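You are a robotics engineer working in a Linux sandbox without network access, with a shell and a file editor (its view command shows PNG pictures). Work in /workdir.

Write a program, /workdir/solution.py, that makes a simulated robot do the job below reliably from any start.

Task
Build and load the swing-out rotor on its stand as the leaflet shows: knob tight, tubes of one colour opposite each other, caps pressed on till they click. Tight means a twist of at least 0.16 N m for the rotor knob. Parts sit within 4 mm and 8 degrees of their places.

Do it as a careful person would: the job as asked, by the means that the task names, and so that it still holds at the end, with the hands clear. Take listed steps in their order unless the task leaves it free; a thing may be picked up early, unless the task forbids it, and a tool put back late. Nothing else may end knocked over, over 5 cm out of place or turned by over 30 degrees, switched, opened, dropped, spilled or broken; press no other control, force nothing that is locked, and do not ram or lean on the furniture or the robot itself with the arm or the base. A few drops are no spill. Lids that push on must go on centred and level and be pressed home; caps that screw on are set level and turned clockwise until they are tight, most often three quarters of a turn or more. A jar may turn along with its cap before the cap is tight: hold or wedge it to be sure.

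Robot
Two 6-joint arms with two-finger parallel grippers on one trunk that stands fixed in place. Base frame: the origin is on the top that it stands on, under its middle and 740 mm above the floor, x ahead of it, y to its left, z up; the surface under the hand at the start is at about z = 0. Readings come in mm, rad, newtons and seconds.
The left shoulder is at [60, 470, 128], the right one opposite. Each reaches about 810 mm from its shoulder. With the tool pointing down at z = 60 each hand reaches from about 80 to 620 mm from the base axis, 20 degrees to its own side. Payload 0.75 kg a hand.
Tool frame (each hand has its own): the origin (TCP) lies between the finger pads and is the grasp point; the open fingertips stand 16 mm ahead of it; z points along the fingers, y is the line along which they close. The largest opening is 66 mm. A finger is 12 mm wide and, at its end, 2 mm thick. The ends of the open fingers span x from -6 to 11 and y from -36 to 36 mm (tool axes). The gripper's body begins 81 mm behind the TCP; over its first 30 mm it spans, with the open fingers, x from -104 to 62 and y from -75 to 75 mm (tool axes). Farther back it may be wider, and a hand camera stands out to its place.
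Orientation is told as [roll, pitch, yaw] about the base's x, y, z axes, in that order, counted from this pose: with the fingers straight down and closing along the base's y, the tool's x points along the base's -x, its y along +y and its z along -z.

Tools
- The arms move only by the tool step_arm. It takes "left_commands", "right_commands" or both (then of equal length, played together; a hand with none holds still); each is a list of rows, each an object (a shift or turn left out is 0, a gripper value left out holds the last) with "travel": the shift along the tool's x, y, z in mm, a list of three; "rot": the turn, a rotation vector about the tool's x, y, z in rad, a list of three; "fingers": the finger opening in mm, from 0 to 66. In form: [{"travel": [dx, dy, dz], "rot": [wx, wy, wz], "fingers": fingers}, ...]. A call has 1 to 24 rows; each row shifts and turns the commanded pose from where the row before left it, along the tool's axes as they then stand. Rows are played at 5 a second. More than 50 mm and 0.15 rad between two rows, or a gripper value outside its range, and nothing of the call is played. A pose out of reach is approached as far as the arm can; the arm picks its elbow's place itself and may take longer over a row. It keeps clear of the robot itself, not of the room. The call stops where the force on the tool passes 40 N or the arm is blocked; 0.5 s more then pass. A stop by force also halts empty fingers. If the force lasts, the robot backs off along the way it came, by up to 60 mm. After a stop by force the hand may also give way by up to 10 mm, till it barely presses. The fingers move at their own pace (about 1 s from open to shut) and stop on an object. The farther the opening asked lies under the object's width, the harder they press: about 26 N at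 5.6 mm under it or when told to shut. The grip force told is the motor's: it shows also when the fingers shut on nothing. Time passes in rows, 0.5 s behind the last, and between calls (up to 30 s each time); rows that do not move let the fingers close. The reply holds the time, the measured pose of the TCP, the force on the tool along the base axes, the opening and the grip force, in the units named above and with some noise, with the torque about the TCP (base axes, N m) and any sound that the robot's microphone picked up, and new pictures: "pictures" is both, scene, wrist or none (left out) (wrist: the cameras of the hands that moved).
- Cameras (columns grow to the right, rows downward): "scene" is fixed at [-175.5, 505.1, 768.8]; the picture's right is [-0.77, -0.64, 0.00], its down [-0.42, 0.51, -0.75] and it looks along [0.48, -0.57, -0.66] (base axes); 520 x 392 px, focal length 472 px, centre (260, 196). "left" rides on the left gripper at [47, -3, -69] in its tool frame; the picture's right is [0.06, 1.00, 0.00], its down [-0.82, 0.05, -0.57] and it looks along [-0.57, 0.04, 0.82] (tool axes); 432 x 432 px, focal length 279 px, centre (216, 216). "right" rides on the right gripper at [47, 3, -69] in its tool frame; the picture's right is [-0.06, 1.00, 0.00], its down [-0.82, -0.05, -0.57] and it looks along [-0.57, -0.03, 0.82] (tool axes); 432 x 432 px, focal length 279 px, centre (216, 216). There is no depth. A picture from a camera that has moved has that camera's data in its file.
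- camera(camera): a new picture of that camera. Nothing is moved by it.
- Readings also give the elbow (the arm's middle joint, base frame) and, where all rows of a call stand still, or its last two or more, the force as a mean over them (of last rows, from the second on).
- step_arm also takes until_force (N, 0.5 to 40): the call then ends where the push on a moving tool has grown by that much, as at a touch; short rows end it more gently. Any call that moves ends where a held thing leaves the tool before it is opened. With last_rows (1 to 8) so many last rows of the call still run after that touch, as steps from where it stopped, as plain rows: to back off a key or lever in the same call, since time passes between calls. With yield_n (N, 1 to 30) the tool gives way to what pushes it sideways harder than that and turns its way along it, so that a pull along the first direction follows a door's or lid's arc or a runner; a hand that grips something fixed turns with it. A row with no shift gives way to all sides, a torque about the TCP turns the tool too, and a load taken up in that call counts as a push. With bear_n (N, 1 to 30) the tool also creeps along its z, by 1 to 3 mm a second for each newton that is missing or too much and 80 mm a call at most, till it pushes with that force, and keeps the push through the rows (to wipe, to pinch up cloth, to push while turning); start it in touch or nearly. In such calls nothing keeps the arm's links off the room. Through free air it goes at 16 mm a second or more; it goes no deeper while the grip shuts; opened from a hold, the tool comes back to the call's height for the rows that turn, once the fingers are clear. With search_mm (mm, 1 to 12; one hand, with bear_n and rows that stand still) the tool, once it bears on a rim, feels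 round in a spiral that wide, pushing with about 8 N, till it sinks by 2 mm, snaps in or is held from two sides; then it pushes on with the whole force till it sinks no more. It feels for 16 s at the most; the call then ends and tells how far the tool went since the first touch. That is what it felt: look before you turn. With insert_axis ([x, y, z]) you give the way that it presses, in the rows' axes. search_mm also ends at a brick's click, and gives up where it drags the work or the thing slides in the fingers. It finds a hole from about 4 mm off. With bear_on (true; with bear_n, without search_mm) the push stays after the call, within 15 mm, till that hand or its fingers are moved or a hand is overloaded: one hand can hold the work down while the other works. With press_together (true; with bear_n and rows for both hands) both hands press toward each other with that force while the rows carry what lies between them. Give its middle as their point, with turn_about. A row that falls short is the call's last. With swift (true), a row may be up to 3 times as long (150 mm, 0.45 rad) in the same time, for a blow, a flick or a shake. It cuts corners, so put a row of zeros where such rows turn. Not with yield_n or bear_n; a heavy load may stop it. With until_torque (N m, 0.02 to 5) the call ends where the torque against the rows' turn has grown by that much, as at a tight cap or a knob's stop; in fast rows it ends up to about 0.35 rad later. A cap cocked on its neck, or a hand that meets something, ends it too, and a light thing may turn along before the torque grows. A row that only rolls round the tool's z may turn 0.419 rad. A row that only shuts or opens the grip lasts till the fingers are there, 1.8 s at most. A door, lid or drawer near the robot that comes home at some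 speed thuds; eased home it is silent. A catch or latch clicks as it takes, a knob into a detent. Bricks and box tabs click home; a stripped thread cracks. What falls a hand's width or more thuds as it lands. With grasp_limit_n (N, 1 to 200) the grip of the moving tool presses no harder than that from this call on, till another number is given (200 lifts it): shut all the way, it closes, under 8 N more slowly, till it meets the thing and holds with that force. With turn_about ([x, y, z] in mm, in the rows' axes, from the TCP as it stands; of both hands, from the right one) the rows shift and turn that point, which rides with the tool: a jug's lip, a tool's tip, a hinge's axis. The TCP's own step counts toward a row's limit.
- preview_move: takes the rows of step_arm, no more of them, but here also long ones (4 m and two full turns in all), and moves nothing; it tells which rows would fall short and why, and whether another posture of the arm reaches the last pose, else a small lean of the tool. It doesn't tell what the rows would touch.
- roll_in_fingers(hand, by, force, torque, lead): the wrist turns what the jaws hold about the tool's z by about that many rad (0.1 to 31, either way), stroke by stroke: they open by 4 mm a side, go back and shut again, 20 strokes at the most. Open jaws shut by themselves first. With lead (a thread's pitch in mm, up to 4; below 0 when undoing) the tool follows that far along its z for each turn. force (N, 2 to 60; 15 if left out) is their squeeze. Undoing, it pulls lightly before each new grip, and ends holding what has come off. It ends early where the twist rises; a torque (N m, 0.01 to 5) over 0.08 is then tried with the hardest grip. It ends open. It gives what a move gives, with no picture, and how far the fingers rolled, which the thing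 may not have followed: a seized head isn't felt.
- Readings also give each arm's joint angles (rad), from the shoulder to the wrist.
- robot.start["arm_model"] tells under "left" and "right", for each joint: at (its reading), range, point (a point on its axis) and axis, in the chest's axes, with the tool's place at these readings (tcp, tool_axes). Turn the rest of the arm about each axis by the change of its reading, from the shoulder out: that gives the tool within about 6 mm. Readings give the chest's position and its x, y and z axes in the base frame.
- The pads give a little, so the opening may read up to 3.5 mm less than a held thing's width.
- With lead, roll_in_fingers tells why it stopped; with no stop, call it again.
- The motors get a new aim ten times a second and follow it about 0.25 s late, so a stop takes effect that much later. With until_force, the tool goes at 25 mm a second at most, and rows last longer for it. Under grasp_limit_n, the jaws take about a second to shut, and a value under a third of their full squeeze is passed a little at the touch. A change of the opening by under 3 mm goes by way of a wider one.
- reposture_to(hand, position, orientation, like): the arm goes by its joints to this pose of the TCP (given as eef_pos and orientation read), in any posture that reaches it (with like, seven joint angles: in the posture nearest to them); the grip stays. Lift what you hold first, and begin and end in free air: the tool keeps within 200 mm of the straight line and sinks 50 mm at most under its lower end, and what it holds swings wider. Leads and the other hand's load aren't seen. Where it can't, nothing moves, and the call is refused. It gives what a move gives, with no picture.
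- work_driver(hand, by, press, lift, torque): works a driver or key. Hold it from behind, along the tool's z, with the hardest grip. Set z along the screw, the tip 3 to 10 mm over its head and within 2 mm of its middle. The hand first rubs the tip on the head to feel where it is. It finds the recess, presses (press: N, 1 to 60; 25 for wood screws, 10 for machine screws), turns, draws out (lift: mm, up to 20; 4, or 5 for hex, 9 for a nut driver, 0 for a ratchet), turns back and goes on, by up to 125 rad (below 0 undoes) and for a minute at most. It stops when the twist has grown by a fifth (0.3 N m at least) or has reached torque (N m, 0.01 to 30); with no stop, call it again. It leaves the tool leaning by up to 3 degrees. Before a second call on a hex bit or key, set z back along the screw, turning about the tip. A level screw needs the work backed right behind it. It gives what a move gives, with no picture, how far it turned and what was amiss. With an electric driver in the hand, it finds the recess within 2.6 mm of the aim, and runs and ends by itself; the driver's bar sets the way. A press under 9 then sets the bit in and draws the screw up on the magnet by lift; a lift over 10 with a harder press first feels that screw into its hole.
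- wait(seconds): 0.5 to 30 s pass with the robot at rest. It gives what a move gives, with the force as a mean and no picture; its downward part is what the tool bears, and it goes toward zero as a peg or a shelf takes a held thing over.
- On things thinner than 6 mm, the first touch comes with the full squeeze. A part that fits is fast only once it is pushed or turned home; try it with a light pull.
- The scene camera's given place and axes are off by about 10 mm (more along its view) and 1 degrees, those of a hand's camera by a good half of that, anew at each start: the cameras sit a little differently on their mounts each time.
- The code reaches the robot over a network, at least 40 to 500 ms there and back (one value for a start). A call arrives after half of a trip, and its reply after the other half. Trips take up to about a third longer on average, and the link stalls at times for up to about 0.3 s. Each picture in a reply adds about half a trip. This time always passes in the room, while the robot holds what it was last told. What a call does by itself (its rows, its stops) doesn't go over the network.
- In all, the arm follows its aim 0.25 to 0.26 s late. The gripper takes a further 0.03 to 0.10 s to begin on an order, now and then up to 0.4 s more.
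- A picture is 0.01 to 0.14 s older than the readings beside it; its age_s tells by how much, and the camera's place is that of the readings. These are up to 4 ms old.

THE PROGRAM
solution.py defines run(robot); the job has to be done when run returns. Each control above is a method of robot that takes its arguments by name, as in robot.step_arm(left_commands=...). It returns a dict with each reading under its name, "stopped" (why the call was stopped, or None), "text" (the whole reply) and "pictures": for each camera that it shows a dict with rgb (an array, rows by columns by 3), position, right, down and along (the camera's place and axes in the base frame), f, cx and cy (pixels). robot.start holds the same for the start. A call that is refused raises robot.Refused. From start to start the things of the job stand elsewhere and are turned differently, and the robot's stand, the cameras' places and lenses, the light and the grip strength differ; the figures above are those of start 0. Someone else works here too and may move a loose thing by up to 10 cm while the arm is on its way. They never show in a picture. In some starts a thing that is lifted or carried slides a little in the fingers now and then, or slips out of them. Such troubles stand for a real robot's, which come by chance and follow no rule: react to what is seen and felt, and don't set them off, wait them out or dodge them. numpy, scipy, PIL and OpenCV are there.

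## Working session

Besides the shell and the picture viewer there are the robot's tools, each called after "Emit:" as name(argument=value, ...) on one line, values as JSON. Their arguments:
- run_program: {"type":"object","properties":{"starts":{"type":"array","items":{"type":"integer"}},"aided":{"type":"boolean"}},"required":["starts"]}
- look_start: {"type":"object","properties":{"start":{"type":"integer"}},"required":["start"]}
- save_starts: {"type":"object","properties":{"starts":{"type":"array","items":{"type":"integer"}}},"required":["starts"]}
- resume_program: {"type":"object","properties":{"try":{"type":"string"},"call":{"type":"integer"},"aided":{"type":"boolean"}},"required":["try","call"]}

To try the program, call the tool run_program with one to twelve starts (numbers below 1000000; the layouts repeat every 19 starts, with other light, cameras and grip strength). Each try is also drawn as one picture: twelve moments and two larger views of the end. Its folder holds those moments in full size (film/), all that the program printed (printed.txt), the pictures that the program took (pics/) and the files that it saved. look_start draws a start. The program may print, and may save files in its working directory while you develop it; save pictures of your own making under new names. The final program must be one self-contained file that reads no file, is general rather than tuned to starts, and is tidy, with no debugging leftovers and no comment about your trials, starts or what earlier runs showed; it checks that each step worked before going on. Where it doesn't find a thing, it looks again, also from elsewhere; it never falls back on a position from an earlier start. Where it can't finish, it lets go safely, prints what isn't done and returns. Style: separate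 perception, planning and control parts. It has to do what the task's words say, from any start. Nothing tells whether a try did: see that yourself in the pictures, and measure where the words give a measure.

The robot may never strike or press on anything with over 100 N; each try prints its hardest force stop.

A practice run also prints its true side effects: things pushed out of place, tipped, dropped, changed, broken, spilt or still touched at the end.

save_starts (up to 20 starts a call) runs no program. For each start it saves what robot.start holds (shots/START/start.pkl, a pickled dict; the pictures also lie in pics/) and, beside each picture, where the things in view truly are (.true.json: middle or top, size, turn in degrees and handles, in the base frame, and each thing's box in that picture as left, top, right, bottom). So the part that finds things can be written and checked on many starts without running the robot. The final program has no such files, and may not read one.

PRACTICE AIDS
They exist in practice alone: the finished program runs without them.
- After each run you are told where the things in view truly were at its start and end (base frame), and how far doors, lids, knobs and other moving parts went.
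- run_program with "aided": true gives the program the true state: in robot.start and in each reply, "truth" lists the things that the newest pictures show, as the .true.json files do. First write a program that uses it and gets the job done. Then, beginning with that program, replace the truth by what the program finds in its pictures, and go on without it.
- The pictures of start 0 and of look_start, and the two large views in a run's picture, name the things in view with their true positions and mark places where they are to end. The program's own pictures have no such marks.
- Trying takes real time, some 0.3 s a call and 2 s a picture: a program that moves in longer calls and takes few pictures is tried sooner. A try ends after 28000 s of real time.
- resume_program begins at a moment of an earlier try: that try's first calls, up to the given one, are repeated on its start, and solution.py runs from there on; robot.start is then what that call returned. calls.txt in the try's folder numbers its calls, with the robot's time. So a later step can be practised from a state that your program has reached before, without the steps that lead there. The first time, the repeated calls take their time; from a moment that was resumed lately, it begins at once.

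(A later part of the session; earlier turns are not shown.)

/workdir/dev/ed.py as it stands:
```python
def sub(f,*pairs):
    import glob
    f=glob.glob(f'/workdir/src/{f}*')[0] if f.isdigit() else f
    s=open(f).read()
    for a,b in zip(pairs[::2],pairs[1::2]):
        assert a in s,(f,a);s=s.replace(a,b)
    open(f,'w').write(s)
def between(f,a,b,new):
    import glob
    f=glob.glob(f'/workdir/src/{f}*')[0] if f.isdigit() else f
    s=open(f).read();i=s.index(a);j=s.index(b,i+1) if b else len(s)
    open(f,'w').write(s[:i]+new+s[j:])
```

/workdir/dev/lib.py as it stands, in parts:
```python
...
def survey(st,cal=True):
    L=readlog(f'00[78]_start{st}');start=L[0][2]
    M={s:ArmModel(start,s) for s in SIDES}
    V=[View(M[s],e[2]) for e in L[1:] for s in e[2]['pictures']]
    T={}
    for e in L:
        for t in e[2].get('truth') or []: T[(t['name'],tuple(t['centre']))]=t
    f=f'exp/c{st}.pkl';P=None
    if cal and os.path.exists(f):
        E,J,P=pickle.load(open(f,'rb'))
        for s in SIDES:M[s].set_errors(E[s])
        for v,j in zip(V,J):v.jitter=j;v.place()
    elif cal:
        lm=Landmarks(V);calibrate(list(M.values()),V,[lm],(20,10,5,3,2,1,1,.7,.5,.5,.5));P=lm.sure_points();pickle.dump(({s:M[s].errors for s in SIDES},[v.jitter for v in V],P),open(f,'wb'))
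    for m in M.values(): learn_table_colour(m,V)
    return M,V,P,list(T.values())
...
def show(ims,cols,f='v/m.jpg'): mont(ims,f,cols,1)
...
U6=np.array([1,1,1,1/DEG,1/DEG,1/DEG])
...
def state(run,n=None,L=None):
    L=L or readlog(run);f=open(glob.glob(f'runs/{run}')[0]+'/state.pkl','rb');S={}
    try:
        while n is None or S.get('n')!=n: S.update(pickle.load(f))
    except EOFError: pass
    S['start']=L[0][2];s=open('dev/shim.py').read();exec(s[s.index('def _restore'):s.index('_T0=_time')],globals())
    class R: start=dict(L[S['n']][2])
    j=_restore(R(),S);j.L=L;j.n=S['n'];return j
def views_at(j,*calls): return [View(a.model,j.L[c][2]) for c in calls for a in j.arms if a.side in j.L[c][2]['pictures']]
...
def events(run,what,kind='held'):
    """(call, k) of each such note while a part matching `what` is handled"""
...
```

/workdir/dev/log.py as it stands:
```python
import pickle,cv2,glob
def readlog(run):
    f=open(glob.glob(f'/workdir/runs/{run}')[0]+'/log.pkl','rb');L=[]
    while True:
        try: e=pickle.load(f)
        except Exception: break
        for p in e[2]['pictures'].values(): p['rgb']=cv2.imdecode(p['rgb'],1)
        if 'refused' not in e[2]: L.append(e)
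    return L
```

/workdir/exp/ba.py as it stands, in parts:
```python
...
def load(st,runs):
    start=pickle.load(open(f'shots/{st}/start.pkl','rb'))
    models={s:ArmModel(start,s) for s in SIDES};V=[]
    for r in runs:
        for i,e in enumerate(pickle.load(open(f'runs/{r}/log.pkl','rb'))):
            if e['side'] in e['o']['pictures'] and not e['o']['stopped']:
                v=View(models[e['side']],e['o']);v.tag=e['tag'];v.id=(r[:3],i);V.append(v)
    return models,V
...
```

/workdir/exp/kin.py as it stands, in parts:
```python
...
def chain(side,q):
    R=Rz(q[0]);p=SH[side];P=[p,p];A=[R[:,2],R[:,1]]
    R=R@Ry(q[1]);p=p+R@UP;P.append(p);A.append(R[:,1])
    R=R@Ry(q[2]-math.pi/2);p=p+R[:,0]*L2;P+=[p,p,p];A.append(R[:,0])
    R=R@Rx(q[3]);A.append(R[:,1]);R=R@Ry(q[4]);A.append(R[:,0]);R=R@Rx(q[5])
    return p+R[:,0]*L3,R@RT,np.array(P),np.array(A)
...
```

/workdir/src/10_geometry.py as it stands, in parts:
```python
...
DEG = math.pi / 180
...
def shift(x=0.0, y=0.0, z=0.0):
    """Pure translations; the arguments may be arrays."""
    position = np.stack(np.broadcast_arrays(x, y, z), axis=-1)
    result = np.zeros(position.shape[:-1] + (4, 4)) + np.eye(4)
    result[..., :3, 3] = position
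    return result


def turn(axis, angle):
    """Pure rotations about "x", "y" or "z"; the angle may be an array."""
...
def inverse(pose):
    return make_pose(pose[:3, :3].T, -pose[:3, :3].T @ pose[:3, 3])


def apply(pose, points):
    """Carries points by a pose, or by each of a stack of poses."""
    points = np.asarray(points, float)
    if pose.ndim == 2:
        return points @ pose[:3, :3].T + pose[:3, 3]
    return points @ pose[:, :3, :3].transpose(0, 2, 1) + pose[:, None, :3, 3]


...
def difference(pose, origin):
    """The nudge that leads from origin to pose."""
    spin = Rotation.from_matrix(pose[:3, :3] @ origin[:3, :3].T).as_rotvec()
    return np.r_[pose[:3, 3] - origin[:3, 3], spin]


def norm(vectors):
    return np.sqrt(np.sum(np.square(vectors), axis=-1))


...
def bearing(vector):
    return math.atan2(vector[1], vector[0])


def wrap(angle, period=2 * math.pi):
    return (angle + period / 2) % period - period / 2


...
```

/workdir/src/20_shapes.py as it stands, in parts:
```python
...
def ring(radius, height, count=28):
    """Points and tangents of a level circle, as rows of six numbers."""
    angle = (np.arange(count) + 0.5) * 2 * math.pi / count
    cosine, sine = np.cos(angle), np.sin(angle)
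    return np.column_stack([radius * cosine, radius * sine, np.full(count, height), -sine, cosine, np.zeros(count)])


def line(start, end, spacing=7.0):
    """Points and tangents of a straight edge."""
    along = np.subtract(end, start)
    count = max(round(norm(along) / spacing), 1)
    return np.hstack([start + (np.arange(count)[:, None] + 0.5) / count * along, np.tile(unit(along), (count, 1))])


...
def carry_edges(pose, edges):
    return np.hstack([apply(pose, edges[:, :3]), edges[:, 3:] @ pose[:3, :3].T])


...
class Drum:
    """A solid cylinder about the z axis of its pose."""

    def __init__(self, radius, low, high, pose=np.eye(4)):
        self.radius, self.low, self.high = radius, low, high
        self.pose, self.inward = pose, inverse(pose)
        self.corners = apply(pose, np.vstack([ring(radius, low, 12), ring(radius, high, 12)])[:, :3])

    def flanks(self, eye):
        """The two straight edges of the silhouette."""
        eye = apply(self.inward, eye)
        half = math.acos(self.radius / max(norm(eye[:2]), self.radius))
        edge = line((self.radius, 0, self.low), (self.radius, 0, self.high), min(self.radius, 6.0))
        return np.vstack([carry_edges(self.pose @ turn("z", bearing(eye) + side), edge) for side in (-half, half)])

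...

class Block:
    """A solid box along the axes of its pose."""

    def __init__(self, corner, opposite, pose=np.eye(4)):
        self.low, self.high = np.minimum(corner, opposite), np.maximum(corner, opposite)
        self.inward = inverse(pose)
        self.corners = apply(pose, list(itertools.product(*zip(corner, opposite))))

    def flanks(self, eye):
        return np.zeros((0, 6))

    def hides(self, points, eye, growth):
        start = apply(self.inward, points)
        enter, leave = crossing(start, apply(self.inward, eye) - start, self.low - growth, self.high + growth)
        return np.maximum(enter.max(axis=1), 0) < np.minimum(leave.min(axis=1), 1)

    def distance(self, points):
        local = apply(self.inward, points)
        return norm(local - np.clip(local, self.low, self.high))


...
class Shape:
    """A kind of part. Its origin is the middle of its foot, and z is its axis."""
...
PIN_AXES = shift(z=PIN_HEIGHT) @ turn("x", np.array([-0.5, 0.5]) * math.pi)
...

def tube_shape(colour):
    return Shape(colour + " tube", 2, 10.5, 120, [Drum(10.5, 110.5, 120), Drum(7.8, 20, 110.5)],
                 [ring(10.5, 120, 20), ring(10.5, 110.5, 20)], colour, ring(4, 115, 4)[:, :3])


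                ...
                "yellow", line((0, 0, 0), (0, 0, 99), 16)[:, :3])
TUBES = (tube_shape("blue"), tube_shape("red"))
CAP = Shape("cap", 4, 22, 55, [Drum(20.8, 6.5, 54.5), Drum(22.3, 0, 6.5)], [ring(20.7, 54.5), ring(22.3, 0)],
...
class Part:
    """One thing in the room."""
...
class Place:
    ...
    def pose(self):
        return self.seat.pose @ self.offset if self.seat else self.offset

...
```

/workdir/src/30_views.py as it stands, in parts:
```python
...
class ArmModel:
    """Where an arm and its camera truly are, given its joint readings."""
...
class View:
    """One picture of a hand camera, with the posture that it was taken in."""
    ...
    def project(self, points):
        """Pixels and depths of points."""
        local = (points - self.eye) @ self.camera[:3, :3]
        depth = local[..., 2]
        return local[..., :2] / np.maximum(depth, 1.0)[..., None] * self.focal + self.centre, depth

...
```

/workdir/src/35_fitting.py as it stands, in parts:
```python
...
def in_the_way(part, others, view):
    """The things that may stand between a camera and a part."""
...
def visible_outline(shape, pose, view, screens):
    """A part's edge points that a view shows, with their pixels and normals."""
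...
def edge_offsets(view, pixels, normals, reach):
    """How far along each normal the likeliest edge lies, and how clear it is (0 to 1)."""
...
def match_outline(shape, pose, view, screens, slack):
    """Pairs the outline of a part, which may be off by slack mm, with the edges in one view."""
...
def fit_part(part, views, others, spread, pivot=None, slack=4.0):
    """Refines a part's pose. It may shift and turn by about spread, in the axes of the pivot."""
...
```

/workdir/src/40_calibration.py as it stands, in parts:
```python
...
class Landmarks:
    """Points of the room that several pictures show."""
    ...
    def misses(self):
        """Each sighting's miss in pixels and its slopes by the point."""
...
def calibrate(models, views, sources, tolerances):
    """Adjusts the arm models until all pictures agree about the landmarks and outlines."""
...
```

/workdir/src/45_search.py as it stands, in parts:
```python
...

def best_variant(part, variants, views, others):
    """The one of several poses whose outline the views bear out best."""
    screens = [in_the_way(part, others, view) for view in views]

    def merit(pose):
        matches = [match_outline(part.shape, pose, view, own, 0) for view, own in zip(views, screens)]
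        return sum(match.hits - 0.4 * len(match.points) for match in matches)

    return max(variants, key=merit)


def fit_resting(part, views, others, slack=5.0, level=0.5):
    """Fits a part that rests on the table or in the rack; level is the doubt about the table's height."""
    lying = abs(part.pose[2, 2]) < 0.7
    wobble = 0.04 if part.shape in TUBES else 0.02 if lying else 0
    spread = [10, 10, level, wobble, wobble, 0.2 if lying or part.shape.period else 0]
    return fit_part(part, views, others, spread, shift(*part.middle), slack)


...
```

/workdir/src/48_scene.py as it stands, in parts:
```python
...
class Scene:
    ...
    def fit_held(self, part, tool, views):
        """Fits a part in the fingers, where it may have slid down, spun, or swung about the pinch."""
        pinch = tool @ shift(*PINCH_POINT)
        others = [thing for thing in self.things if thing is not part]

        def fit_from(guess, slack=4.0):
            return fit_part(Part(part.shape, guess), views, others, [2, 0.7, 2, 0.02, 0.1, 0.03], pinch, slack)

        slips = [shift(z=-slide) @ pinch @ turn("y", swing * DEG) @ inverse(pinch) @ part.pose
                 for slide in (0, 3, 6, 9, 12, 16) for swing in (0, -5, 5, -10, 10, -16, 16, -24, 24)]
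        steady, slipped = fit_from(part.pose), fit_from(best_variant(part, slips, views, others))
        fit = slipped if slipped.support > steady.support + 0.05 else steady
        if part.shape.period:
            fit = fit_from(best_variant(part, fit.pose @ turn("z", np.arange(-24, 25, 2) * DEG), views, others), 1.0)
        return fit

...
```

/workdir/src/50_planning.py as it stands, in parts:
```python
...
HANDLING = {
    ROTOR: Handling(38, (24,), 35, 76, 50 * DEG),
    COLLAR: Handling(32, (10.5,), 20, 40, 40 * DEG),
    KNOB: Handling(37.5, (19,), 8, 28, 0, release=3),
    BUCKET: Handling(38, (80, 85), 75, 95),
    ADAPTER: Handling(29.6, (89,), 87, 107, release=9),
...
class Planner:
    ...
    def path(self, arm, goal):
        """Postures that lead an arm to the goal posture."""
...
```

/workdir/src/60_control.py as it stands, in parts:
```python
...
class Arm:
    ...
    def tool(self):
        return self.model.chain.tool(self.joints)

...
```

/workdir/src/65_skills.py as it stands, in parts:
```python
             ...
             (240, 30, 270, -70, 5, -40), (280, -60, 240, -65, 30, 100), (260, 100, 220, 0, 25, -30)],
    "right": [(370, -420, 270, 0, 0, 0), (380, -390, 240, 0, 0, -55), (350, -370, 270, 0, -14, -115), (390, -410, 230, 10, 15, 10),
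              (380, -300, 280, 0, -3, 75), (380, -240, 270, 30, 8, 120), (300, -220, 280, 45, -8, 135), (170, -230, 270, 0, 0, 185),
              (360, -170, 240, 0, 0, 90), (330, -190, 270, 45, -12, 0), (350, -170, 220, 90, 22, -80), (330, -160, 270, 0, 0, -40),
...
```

```bash
cd /workdir; export OMP_NUM_THREADS=1; cat > /tmp/e.py <<'E'
exec(open('/workdir/dev/ed.py').read())
sub('20','''    """A solid cylinder about the z axis of its pose."""

''','''    """A solid cylinder about the z axis of its pose."""

    TAPER = 1.0  # the share of the radius that is left at the low end

''','edge = line((self.radius, 0, self.low), (self.radius, 0, self.high), min(self.radius, 6.0))',
'edge = line((self.radius * self.TAPER, 0, self.low), (self.radius, 0, self.high), min(0.7 * self.radius, 6.0))',
'''class Block:
''','''class Cone(Drum):
    """A drum whose outline runs to a point at its low end."""

    TAPER = 0.1

    def hides(self, points, eye, growth):
        return np.zeros(len(points), bool)


class ClearDrum(Cone):
    """A drum that takes up room but does not show."""

    def flanks(self, eye):
        return np.zeros((0, 6))


class Block:
''')
between('20','def tube_shape','STAND = ','''def tube_shape(colour, filled_to):
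    solids = [Drum(10.5, 110.3, 120), ClearDrum(7.8, 20, 110.3), Drum(6.9, 22, filled_to), Cone(6.9, 1.5, 22)]
    return Shape(colour + " tube", 2, 10.5, 120, solids, [ring(10.5, 120, 20), ring(10.5, 110.3, 20), ring(6.9, filled_to, 8)],
                 colour, ring(4, 115, 4)[:, :3])


''')
sub('20','(tube_shape("blue"), tube_shape("red"))','(tube_shape("blue", 60), tube_shape("red", 90))')
between('45','def best_variant','def fit_resting','''def ranked_variants(part, variants, views, others):
    """Several poses of a part, those first whose outline the views bear out best."""
    screens = [in_the_way(part, others, view) for view in views]

    def merit(pose):
        matches = [match_outline(part.shape, pose, view, own, 0) for view, own in zip(views, screens)]
        return sum(match.hits - 0.4 * len(match.points) for match in matches)

    return sorted(variants, key=merit, reverse=True)


def best_variant(part, variants, views, others):
    return ranked_variants(part, variants, views, others)[0]


''')
sub('48','''for swing in (0, -5, 5, -10, 10, -16, 16, -24, 24)]
        steady, slipped = fit_from(part.pose), fit_from(best_variant(part, slips, views, others))
''','''for swing in (0, -3, 3, -6, 6, -10, 10, -15, 15, -21, 21, -28, 28)]
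        steady = fit_from(part.pose)
        slipped = max(map(fit_from, ranked_variants(part, slips, views, others)[:4]), key=lambda fit: fit.support)
''')
sub('65','(170, -230, 270, 0, 0, 185)','(200, -170, 270, 0, 0, 200)','(350, -370, 270, 0, -14, -115), (390','(350, -370, 270, 0, -14, -115), (470, -450, 260, 0, 0, -150),\n              (390')
E
python /tmp/e.py
cat > dev/heldbench.py <<'E'
exec(open('/workdir/dev/lib.py').read())
def one(run):
    L=readlog(run);out=[]
    for n,k in events(run,sys.argv[1]):
        j=state(run,n-1,L);a=[a for a in j.arms if a.load][0];p=a.load;V=views_at(j,n-1,n);f=j.scene.fit_held(p,a.tool,V);h=HANDLING[p.shape].pinches[0]
        d=difference(inverse(a.tool)@f.pose@shift(z=h),a.hold@shift(z=h))*U6
        out.append(f"{'|' if k==0 else ''}{f.support*100:.0f}"+(f"[{n} {d.round().astype(int)}]" if norm(d[:3])>3 or norm(d[3:])>3.5 else ''))
    print(run,' '.join(out),flush=True)
from multiprocessing import Pool
Pool(2,maxtasksperchild=1).map(one,[os.path.basename(d) for p in sys.argv[2:] for d in sorted(glob.glob('runs/'+p))],1)
E
time python dev/heldbench.py '(red|blue) tube' '016*'
```

```text
016_start20 |60 53[460 [ 4  0 12  0  9  0]] |61 61 |65 63 |73 62
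016_start19 |56 65 |64 65 |66 61 |48 |69 55 |45 |57 41 39[751 [  0   0   1   0 -29   0]] 47[758 [-7  0  1  0 19  0]] |77 |75 77
016_start22 |78 82 |72 64 |66 69 |80 81
016_start26 
016_start27 
016_start24 |67 69 |66 67 |72 81 |72 74
016_start29 |71 63 |65 56 |70 74 |71 62
016_start31 
016_start30 |72 62[433 [0 0 0 0 6 0]] |62 56 |66 75 |66 53
016_start32 |72 63 |73 67 |74 57 |71 75
016_start33 |68 58 |65 64 |66 58 |69 61
016_start35 |58 59 |58 47 |59 51 |69 59
real	0m32.770s
user	0m57.823s
sys	0m1.030s
```

```bash
cd /workdir; export OMP_NUM_THREADS=1; cat >> dev/lib.py <<'E'
def hitcrop(v,p,others,size=380,c=None,half=None):
    uv,d=v.project(p.middle if c is None else np.array(c,float));h=min((half or p.size*1.15)*v.focal/d,216);uv=np.clip(uv,h,432-h);k=size/2/h
    A=np.array([[k,0,size/2-k*uv[0]],[0,k,size/2-k*uv[1]]]);im=cv2.warpAffine(v.rgb,A,(size,size),flags=cv2.INTER_CUBIC);im=(255*(im/255.)**.7).astype(np.uint8)
    pts,px,nr=visible_outline(p.shape,p.pose,v,in_the_way(p,others,v))
    if len(pts):
        sc=v.focal/np.median(norm(pts-v.eye));o,cl=edge_offsets(v,px,nr,1.5+.5*sc);g=cl*np.exp(-(o/(.9+.3*sc))**2)
        for q,w in zip(px,g): cv2.circle(im,tuple(np.round((A@np.r_[q,1])*16).astype(int).tolist()),22,(0,255,0) if w>.6 else (255,255,0) if w>.3 else (255,0,255),-1,cv2.LINE_AA,4)
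    return im[::-1,::-1].copy()
E
cat > /tmp/t.py <<'E'
exec(open('/workdir/dev/lib.py').read())
ims=[]
for run,i in (('016_start19',6),('016_start20',0),('016_start20',1),('016_start35',2)):
    n=events(run,'(red|blue) tube')[i][0]
    j=state(run,n-1);a=[a for a in j.arms if a.load][0];p=a.load;V=views_at(j,n-1,n);f=j.scene.fit_held(p,a.tool,V);O=[t for t in j.scene.things if t is not p]
    for v in V: v.screens=[[b for b in j.arms if b.model is not v.model][0].balls]
    ims+=[hitcrop(v,Part(p.shape,f.pose),O,340) for v in V]
show(ims,4)
E
python /tmp/t.py
```

```text
(no output)
```

View /workdir/v/m.jpg

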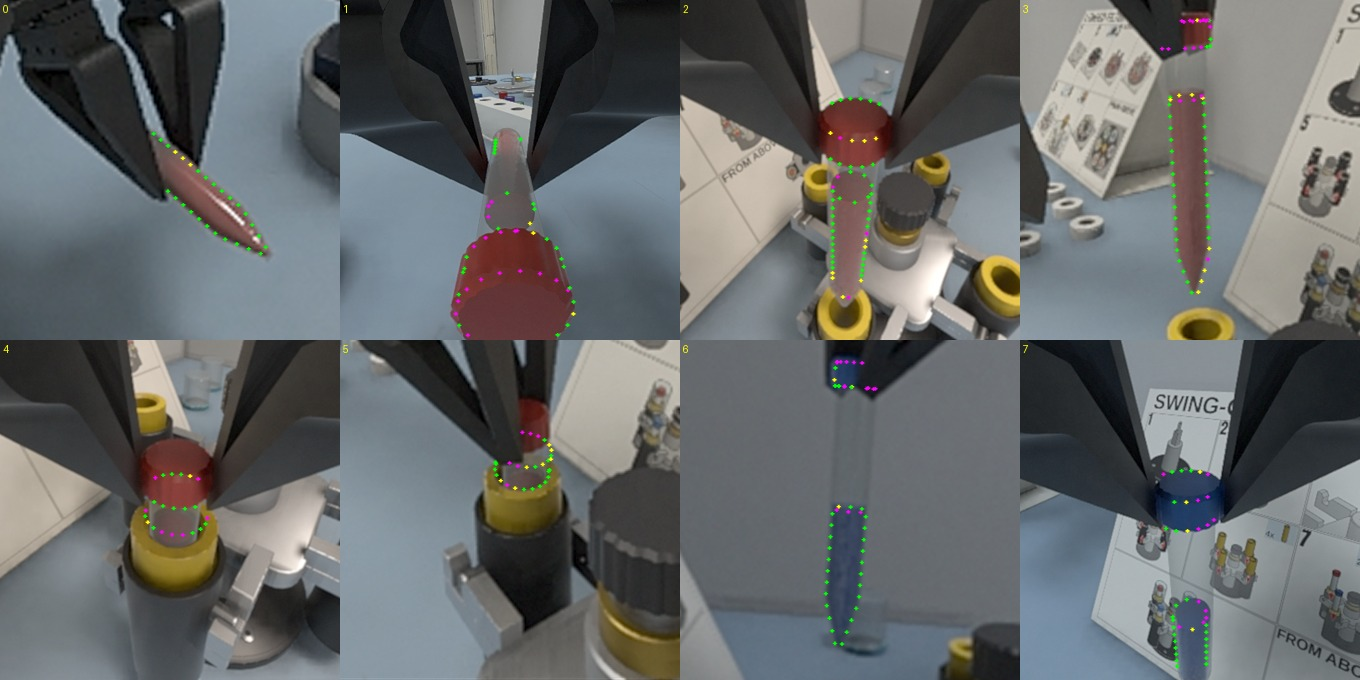

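```bash
cd /workdir; export OMP_NUM_THREADS=1; cat > exp/fullba.py <<'E'
exec(open('/workdir/dev/lib.py').read())
def one(run):
    L=readlog(run);j=state(run,80,L);M=[a.model for a in j.arms]
    calls=[n for n,e in enumerate(L) if n and e[2]['pictures']];calls=calls[:31]+[c for i,c in enumerate(calls[31:]) if i//2%2==0][:90]
    V=views_at(j,*calls);del L;j.L=None
    for v in V: v.smooth=None
    E0=[m.errors.copy() for m in M];C0=[v.camera for v in V];lm=Landmarks(V)
    cnt=np.bincount(lm.view_of,minlength=len(V));out=[f'{run} {len(lm.points)} pts; sightings survey {np.median(cnt[:31])} late {np.median(cnt[31:])}']
    def rep(tag):
        m=norm(lm.misses()[0]);late=lm.view_of>=31
        d=np.array([apply(v.camera,[0,0,150])-apply(c,[0,0,150]) for v,c in zip(V,C0)]);jit=np.array([apply(v.camera,[0,0,150])-apply(v.model.chain.tool(v.joints)@v.model.mount,[0,0,150]) for v in V])
        out.append(f'{tag}: miss {np.median(m[~late]):.2f} {np.median(m[late]):.2f} jitter rms {np.sqrt((jit[:31]**2).mean(0))} {np.sqrt((jit[31:][cnt[31:]>40]**2).mean(0))}')
        for mm in M:
            s=np.array([v.model is mm for v in V]);k=np.arange(len(V))>=31
            out.append(f'    {mm.side} shift survey {d[s&~k].mean(0)} late {d[s&k].mean(0)} +- {d[s&k].std(0)}')
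    calibrate(M,V,[lm],(10,5,3,2,1,1,.7,.5,.5));rep('full')
    out+= [str((m.errors-e)/ArmModel.SPREAD) for m,e in zip(M,E0)]
    pickle.dump((lm.points,lm.point_of,lm.view_of,lm.pixels,calls,[m.errors for m in M],[v.jitter for v in V]),open(f'/tmp/ba_{run}.pkl','wb'))
    View.JITTER=View.JITTER*8;calibrate(M,V,[lm],(2,1,.7,.5,.5));rep('loose')
    print('\n'.join(out),flush=True)
from multiprocessing import Pool
Pool(2,maxtasksperchild=1).map(one,sys.argv[1:],1)
E
time python exp/fullba.py 016_start20 016_start29 016_start30 016_start24
```

```text
016_start29 605 pts; sightings survey 38.0 late 23.5
full: miss 0.24 0.23 jitter rms [0.07 0.07 0.06] [0.11 0.11 0.08]
    left shift survey [-0.44 -1.05  0.32] late [-0.55 -0.82  0.64] +- [0.25 0.16 0.33]
    right shift survey [-0.97 -0.07  0.03] late [-0.07 -0.26  0.39] +- [0.54 0.37 0.88]
[-0.02  0.08 -0.02  0.   -0.    0.01 -0.03 -0.64 -1.31 -0.14 -0.66 -0.   -0.02 -0.03 -0.05 -0.01  0.01  0.01]
[-0.17 -0.41  0.47  0.02 -0.01 -0.01  0.03  0.64 -1.34 -0.17 -0.87 -0.    0.   -0.08  0.03 -0.1  -0.05  0.01]
loose: miss 0.23 0.21 jitter rms [0.24 0.31 0.24] [0.32 0.22 0.24]
    left shift survey [-0.29 -1.16  0.48] late [-0.49 -0.89  0.69] +- [0.38 0.29 0.43]
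    right shift survey [-0.75 -0.15 -0.02] late [ 0.08 -0.31  0.49] +- [0.69 0.43 0.82]
016_start20 917 pts; sightings survey 35.0 late 39.0
full: miss 0.25 0.24 jitter rms [0.1  0.08 0.08] [0.11 0.11 0.09]
    left shift survey [-0.28 -0.95 -1.76] late [-0.16 -1.26 -1.15] +- [0.25 0.2  0.4 ]
    right shift survey [-0.65  0.21 -1.32] late [-0.36  0.05 -1.28] +- [0.39 0.36 0.39]
[ 0.01 -0.11  0.21 -0.03 -0.03  0.01 -0.02 -0.66 -1.72 -0.22 -0.14  0.   -0.06  0.03  0.08  0.05  0.01  0.  ]
[-0.11 -0.13  0.29  0.01  0.03  0.01  0.02  0.67 -1.8  -0.13 -0.46 -0.   -0.08 -0.01 -0.03 -0.02  0.04  0.  ]
loose: miss 0.24 0.23 jitter rms [0.4  0.42 0.44] [0.49 0.38 0.38]
    left shift survey [-0.15 -1.12 -2.58] late [-0.34 -1.52 -1.52] +- [0.71 0.37 0.68]
    right shift survey [-0.99  0.04 -1.63] late [-0.86 -0.1  -1.67] +- [1.18 0.69 0.7 ]
016_start30 784 pts; sightings survey 41.0 late 21.5
full: miss 0.25 0.28 jitter rms [0.10814077 0.14107945 0.12283933] [0.25765023 0.23765169 0.35564105]
    left shift survey [ 0.05505025 -2.3284384   0.85976611] late [-0.64748718 -2.30539161  1.14035902] +- [0.40711676 0.47371679 0.59325411]
    right shift survey [-0.82705615 -0.55518973  0.56072627] late [ 0.07340863 -0.41637637  0.85381714] +- [0.75827199 0.49505865 0.91539364]
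[-0.17924496  0.30271111 -0.77615729  0.01964256  0.0450094   0.01632049
 -0.05715433 -0.48648827 -1.31945224  0.39849269 -0.8184955  -0.00178902
 -0.13195816  0.08018589 -0.08756252  0.14061025  0.0607337  -0.00427413]
[-0.20375876 -0.39173711  0.57098407  0.0084207  -0.03686666  0.00787141
  0.06218428  0.48758885 -1.19862983 -0.02063783 -1.10730457 -0.0020397
 -0.06838976 -0.05554963  0.01299228 -0.06457628 -0.02893707  0.0076788 ]
loose: miss 0.24 0.25 jitter rms [0.26869538 0.3621838  0.27705486] [0.32971239 0.48739666 0.6472873 ]
    left shift survey [-0.62517487 -1.52512894  0.2065725 ] late [-1.25047162 -1.47114443  0.76141959] +- [0.47760548 0.49573132 0.73986386]
    right shift survey [-1.23716821 -0.49268465  0.09488579] late [-0.45815554 -0.21882723  0.39594727] +- [0.68193107 0.56829139 0.92713126]
016_start24 750 pts; sightings survey 42.0 late 25.5
full: miss 0.24 0.23 jitter rms [0.0492081  0.0627079  0.07171292] [0.09733869 0.10778258 0.07542066]
    left shift survey [ 0.28348342 -0.78381986 -1.53611145] late [ 0.26548237 -0.8012502  -1.47991901] +- [0.11383391 0.13250698 0.17625229]
    right shift survey [ 0.10075639  0.12956208 -1.77465715] late [ 0.0485853   0.10080465 -1.66901483] +- [0.18333485 0.15078662 0.17369814]
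[ 5.20606222e-03  4.22135204e-01 -9.63691693e-02 -2.70969968e-03
  1.29794504e-02  1.52872348e-03 -1.31832710e-02 -4.06587187e-01
 -9.80992420e-01 -3.62685191e-01  3.11277212e-02  5.28352039e-05
 -5.11270210e-02 -3.87362438e-03 -1.75379618e-02 -1.52454562e-02
  3.74835710e-03  1.19425112e-03]
[-6.60163935e-02 -1.38883276e-01  2.05754002e-01  5.55035614e-04
 -1.14326004e-02  1.25000560e-03  4.93136080e-03  4.07385654e-01
 -1.34801726e+00  4.32128933e-02  3.33560733e-01 -6.61146154e-04
 -2.58090836e-02 -5.29861526e-03 -2.28276207e-02 -2.17279209e-02
 -3.13882190e-02  7.19701311e-04]
loose: miss 0.23 0.22 jitter rms [0.24681513 0.20520171 0.40471619] [0.30812657 0.21189064 0.36085568]
    left shift survey [-0.38080965 -0.87565538 -1.26946041] late [-0.54411475 -0.74874035 -1.3245642 ] +- [0.41914934 0.39854565 0.43485404]
    right shift survey [-0.32821928  0.06904118 -1.9280701 ] late [-0.32061592 -0.03497118 -1.72552014] +- [0.23502049 0.29707629 0.34071353]
real	1m0.006s
user	1m44.654s
sys	0m1.059s
```

```bash
cd /workdir; export OMP_NUM_THREADS=1; cat > exp/dims.py <<'E'
exec(open('/workdir/dev/lib.py').read())
def tube(c):
    def f(r,lo,rl,lev,cone,tip): return Shape(c+" tube",2,10.5,120,[Drum(r,lo,120),ClearDrum(7.8,20,110.3),Drum(rl,cone,lev),Cone(rl,tip,cone)],[ring(r,120,20),ring(r,lo,20),ring(rl,lev,8)],c,[])
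    return f
S={'red':(tube('red'),[10.5,110.3,6.9,90,22,1.5]),'blue':(tube('blue'),[10.5,110.3,6.9,60,22,1.5]),
'collar':(lambda r,h,ri:Shape("collar",1,16,12,[Drum(r,0,h)],[ring(r,h),ring(r,0),ring(ri,h,14)],'',[]),[15.9,12,6.1]),
'knob':(lambda r,rt,lo,rn:Shape("knob",1,19,28,[Drum(r,lo,27.5),Drum(rn,0,lo)],[ring(rt,27.5),ring(r,lo)],'',[]),[18.7,18.6,12.5,13]),
'bucket':(lambda r,h,ri,ph,pr,pl:Shape("bucket",4,19,90,[Drum(r,0,h)]+[Drum(pr,19,pl,shift(z=ph-68.5)@a) for a in PIN_AXES],[ring(r,h),ring(r,0),ring(ri,h-.2,16)]+[carry_edges(shift(z=ph-68.5)@a,ring(pr,pl,6)) for a in PIN_AXES],'',[],math.pi),[19,90,15.9,68.5,3.4,28]),
'adapter':(lambda r,h,ri:Shape("adapter",4,14.8,99,[Drum(r,0,h)],[ring(r,h),ring(r,0),ring(ri,h-.2,14)],'',[]),[14.8,99,9.4]),
'cap':(lambda r,rt,h,rb,hb:Shape("cap",4,22,55,[Drum(r,hb,h),Drum(rb,0,hb)],[ring(rt,h),ring(rb,0)],'',[],opaque=False),[20.8,20.7,54.5,22.3,6.5])}
def one(name):
    make,x=S[name];x=np.array(x,float);D=[]
    for run in ('016_start20','016_start22','016_start24','016_start29','016_start30','016_start32','016_start33'):
        L=readlog(run)
        for n,k in events(run,name):
            if k: continue
            j=state(run,n,L);a=[a for a in j.arms if a.load][0];V=views_at(j,n-1,n)
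            for v in V: v.screens=[[b for b in j.arms if b.model is not v.model][0].balls]
            D.append([a.load.pose,V,[t for t in j.scene.things if t is not a.load and norm(t.middle-a.load.middle)<200]])
    D=D[::1+len(D)//22]
    def ev(x,keep=False):
        sh=make(*x);s=[]
        for d in D:
            f=fit_part(Part(sh,d[0]),d[1],d[2],[3,3,3,.05,.05,.03],None,1.5);s.append(f.support)
            if keep: d[0]=f.pose
        return np.mean(s)
    b0=ev(x,True);best=ev(x)
    for step in (.5,.3,.2,.1):
        for i in range(len(x)):
            for sg in (1,-1):
                while True:
                    y=x.copy();y[i]+=sg*step;s=ev(y)
                    if s>best+.001: x,best=y,s
                    else: break
        ev(x,True);best=ev(x)
    print(name,len(D),S[name][1],'->',x.round(1).tolist(),round(b0,2),round(best,2),flush=True)
from multiprocessing import Pool
Pool(2,maxtasksperchild=1).map(one,sys.argv[1:] or list(S),1)
E
time python exp/dims.py
```

```text
blue 14 [10.5, 110.3, 6.9, 60, 22, 1.5] -> [10.5, 110.0, 7.1, 60.5, 23.0, 1.5] 0.71 0.75
red 14 [10.5, 110.3, 6.9, 90, 22, 1.5] -> [10.7, 109.3, 6.9, 90.5, 22.5, 1.5] 0.75 0.79
collar 9 [15.9, 12, 6.1] -> [15.9, 11.5, 6.3] 0.85 0.87
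knob 9 [18.7, 18.6, 12.5, 13] -> [18.7, 18.6, 12.0, 13.0] 0.8 0.82
adapter 17 [14.8, 99, 9.4] -> [14.6, 98.1, 8.9] 0.77 0.83
bucket 20 [19, 90, 15.9, 68.5, 3.4, 28] -> [18.7, 89.0, 16.6, 67.3, 3.4, 27.7] 0.74 0.81
cap 15 [20.8, 20.7, 54.5, 22.3, 6.5] -> [21.4, 20.5, 54.2, 22.3, 6.5] 0.76 0.83
real	1m37.800s
user	3m8.356s
sys	0m1.966s
```

```bash
cd /workdir; export OMP_NUM_THREADS=1; cat > dev/final.py <<'E'
exec(open('/workdir/dev/lib.py').read())
for d in [d for p in sys.argv[1:] for d in sorted(glob.glob('runs/'+p))]:
    f=open(d+'/state.pkl','rb');H={}
    try:
        while True:
            S=pickle.load(f);T=S['things'];m=sum(t[2] is not None for t in T);H[m]=T
    except Exception: pass
    if len(H)<5: continue
    g=lambda T,n:[t[1] for t in T if t[0]==n and (t[2] is not None or n=='stand')]
    st=g(T,'stand')[0];lf=[t[1] for t in T if t[0]=='leaflet'][0];print(d[5:],'stand',round(wrap(bearing(st[:,0]),math.pi/2)/DEG,1),'leaflet',round(bearing(lf[:,0])/DEG,1),'rotor',' '.join(f"{wrap(bearing(g(H[m],'rotor')[0][:,0])-bearing(st[:,0]),math.pi/2)/DEG:.1f}" for m in sorted(H) if m))
    r=g(T,'rotor')[0];o=[]
    for b in g(T,'bucket'):
        p=apply(inverse(r)@b,[0,0,68.5]);q=round(bearing(p)/(math.pi/2));p=apply(turn('z',-q*math.pi/2),p)-[71.7,0,12.9];o.append(f'({p[0]:.1f} {p[1]:.1f})')
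    print('    rotor off',(r-st)[:2,3].round(1),'buckets radial/tang',*o)
E
python dev/final.py '015*' '016*'; ls runs/016_start20/pics | head -3; ls runs/016_start20/film
```

```text
015_start15 stand -0.3 leaflet -1.7 rotor 0.1 0.1 0.3 0.7 -0.1 -0.8 -0.8 -0.8 -0.8 -0.8 -0.8 -0.8 -0.8 -0.8 -0.8 -0.8 -0.8
    rotor off [-0.2 -0. ] buckets radial/tang (-0.2 1.7) (-0.1 1.3) (-0.1 -0.6) (0.4 1.5)
015_start17 stand 0.1 leaflet -0.1 rotor -0.3 -0.3 -0.2 0.8 0.8 1.3 1.3 1.3 1.3 1.3 1.3 1.3 1.3 1.3 1.3 1.3 1.3 1.3 1.3
    rotor off [-0.3 -0.6] buckets radial/tang (0.5 -0.7) (0.6 -1.1) (-0.2 -1.0) (-0.2 -1.1)
015_start2 stand 0.5 leaflet -0.7 rotor -0.2 -0.2 -0.6 -0.9 -2.2 -1.2 -1.2 -1.2 -1.2 -1.2 -1.2 -1.2 -1.2 -1.2 -1.2 -1.2 -1.2 -1.2
    rotor off [-0.5 -0.6] buckets radial/tang (0.6 -1.8) (0.7 -0.2) (0.2 0.3) (0.4 0.1)
015_start4 stand -0.6 leaflet -0.4 rotor -0.1 -0.1 -2.1 -2.7 -0.6 1.5 1.5 1.5 1.5 1.5 1.5 1.5 1.5 1.5 1.5 1.5 1.5 1.5
    rotor off [ 0.2 -0.3] buckets radial/tang (-0.4 -3.0) (0.7 -2.9) (0.3 -1.2) (0.1 -2.5)
015_start6 stand -0.2 leaflet 2.9 rotor 0.5 0.5 0.5 -0.1 0.1 -0.3 -0.3 -0.3 -0.3 -0.3 -0.3 -0.3 -0.3 -0.3 -0.3 -0.3 -0.3
    rotor off [-0.7  0.3] buckets radial/tang (0.4 0.8) (-0.5 0.3) (0.8 -1.6) (-0.8 -0.2)
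015_start9 stand 0.5 leaflet 2.1 rotor -0.1 -0.1 -0.1 0.1 0.1 0.1 0.1 0.1 0.1 0.1 0.1 0.1 0.1 0.1 0.1 0.1
    rotor off [-0.7  0.8] buckets radial/tang (-0.1 -3.0) (1.0 -0.5) (-0.8 -0.0) (0.1 -0.9)
016_start19 stand 0.6 leaflet -0.4 rotor 0.1 -0.2 -0.1 -0.3 -0.3 -0.4 -0.3 0.4 3.0 -1.1 -2.3 -2.3 -2.1 -0.3 -0.3 -0.7 -0.7 -1.0 -0.8
    rotor off [-0.2  0.5] buckets radial/tang (0.1 1.2) (0.3 0.0) (-0.2 -1.2) (0.1 -1.0)
016_start20 stand 0.6 leaflet 0.6 rotor -0.1 -0.3 -0.1 0.0 -0.0 -0.9 -1.1 -1.7 -1.7 -4.1 0.9 -0.1 0.1 0.1 0.6 1.4 1.7 1.2 0.9
    rotor off [0.1 0.3] buckets radial/tang (-1.9 0.7) (-2.7 2.0) (1.5 -1.5) (0.6 -1.2)
016_start22 stand -0.1 leaflet 0.5 rotor 0.3 0.2 0.3 1.8 1.8 2.5 0.2 -0.6 -0.4 -2.8 -2.8 -2.9 -3.0 -2.9 -2.8 -3.1 -2.6 -3.0 -2.9
    rotor off [-0.6  0.2] buckets radial/tang (1.7 1.1) (-1.4 -1.8) (0.2 -2.0) (-0.8 -3.0)
016_start24 stand -0.1 leaflet 0.3 rotor -0.1 -0.2 -0.2 -0.9 -0.9 -1.3 -1.4 2.0 2.3 3.8 3.9 3.7 3.8 3.9 3.8 3.6 3.2 3.3 3.2
    rotor off [0.1 0.2] buckets radial/tang (0.4 1.0) (0.8 -0.7) (0.6 2.8) (0.7 1.3)
016_start29 stand 0.7 leaflet 0.3 rotor 0.1 0.0 -0.0 -0.3 -0.2 0.1 -0.0 -0.3 -0.4 0.8 0.9 0.8 0.8 1.0 0.8 1.1 1.0 0.8 1.0
    rotor off [-0.7 -0.2] buckets radial/tang (0.7 0.2) (-0.0 1.6) (0.0 -2.3) (0.3 -0.2)
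016_start30 stand 0.1 leaflet 0.9 rotor 0.3 0.4 0.3 0.1 -0.8 -0.7 -0.7 -0.7 -1.2 -1.2 -1.3 -1.0 -1.1 -4.9 -1.4 -1.6 -0.9 -1.1 -0.4
    rotor off [-0.6 -0.9] buckets radial/tang (-0.8 -0.9) (1.7 -1.5) (-0.5 -0.1) (0.7 -0.6)
016_start32 stand 0.2 leaflet -0.1 rotor 0.1 0.1 0.1 -0.1 -0.1 0.0 -0.1 0.1 -0.0 0.1 -0.1 0.1 -0.0 0.0 -0.0 0.0 0.2 0.6 0.7
    rotor off [-0.8 -0.3] buckets radial/tang (-0.4 0.5) (-0.7 1.4) (-0.4 -0.7) (-0.7 -0.4)
016_start33 stand 0.5 leaflet 0.0 rotor -0.6 -0.6 -0.5 -0.4 0.9 0.8 0.8 0.8 0.9 0.7 0.7 0.4 0.9 0.6 0.7 0.6 0.2 0.1 0.0
    rotor off [-0.5 -0.2] buckets radial/tang (0.3 -1.4) (0.5 -0.9) (0.6 -1.0) (-0.1 -0.5)
016_start35 stand 1.2 leaflet -0.5 rotor -1.4 -1.4 -1.4 -1.5 -1.0 -1.5 -1.7 -1.5 0.6 0.9 0.5 1.2 1.0 1.4 1.1 1.1
    rotor off [0.  0.7] buckets radial/tang (-0.6 -0.0) (0.8 -0.8) (-0.0 -0.9) (0.8 0.8)
000_left.json
000_left.png
000_right.json
00_0s.png
01_56s.png
02_95s.png
03_164s.png
04_261s.png
05_418s.png
06_599s.png
07_825s.png
08_1028s.png
09_1274s.png
10_1496s.png
11_1748s.png
```

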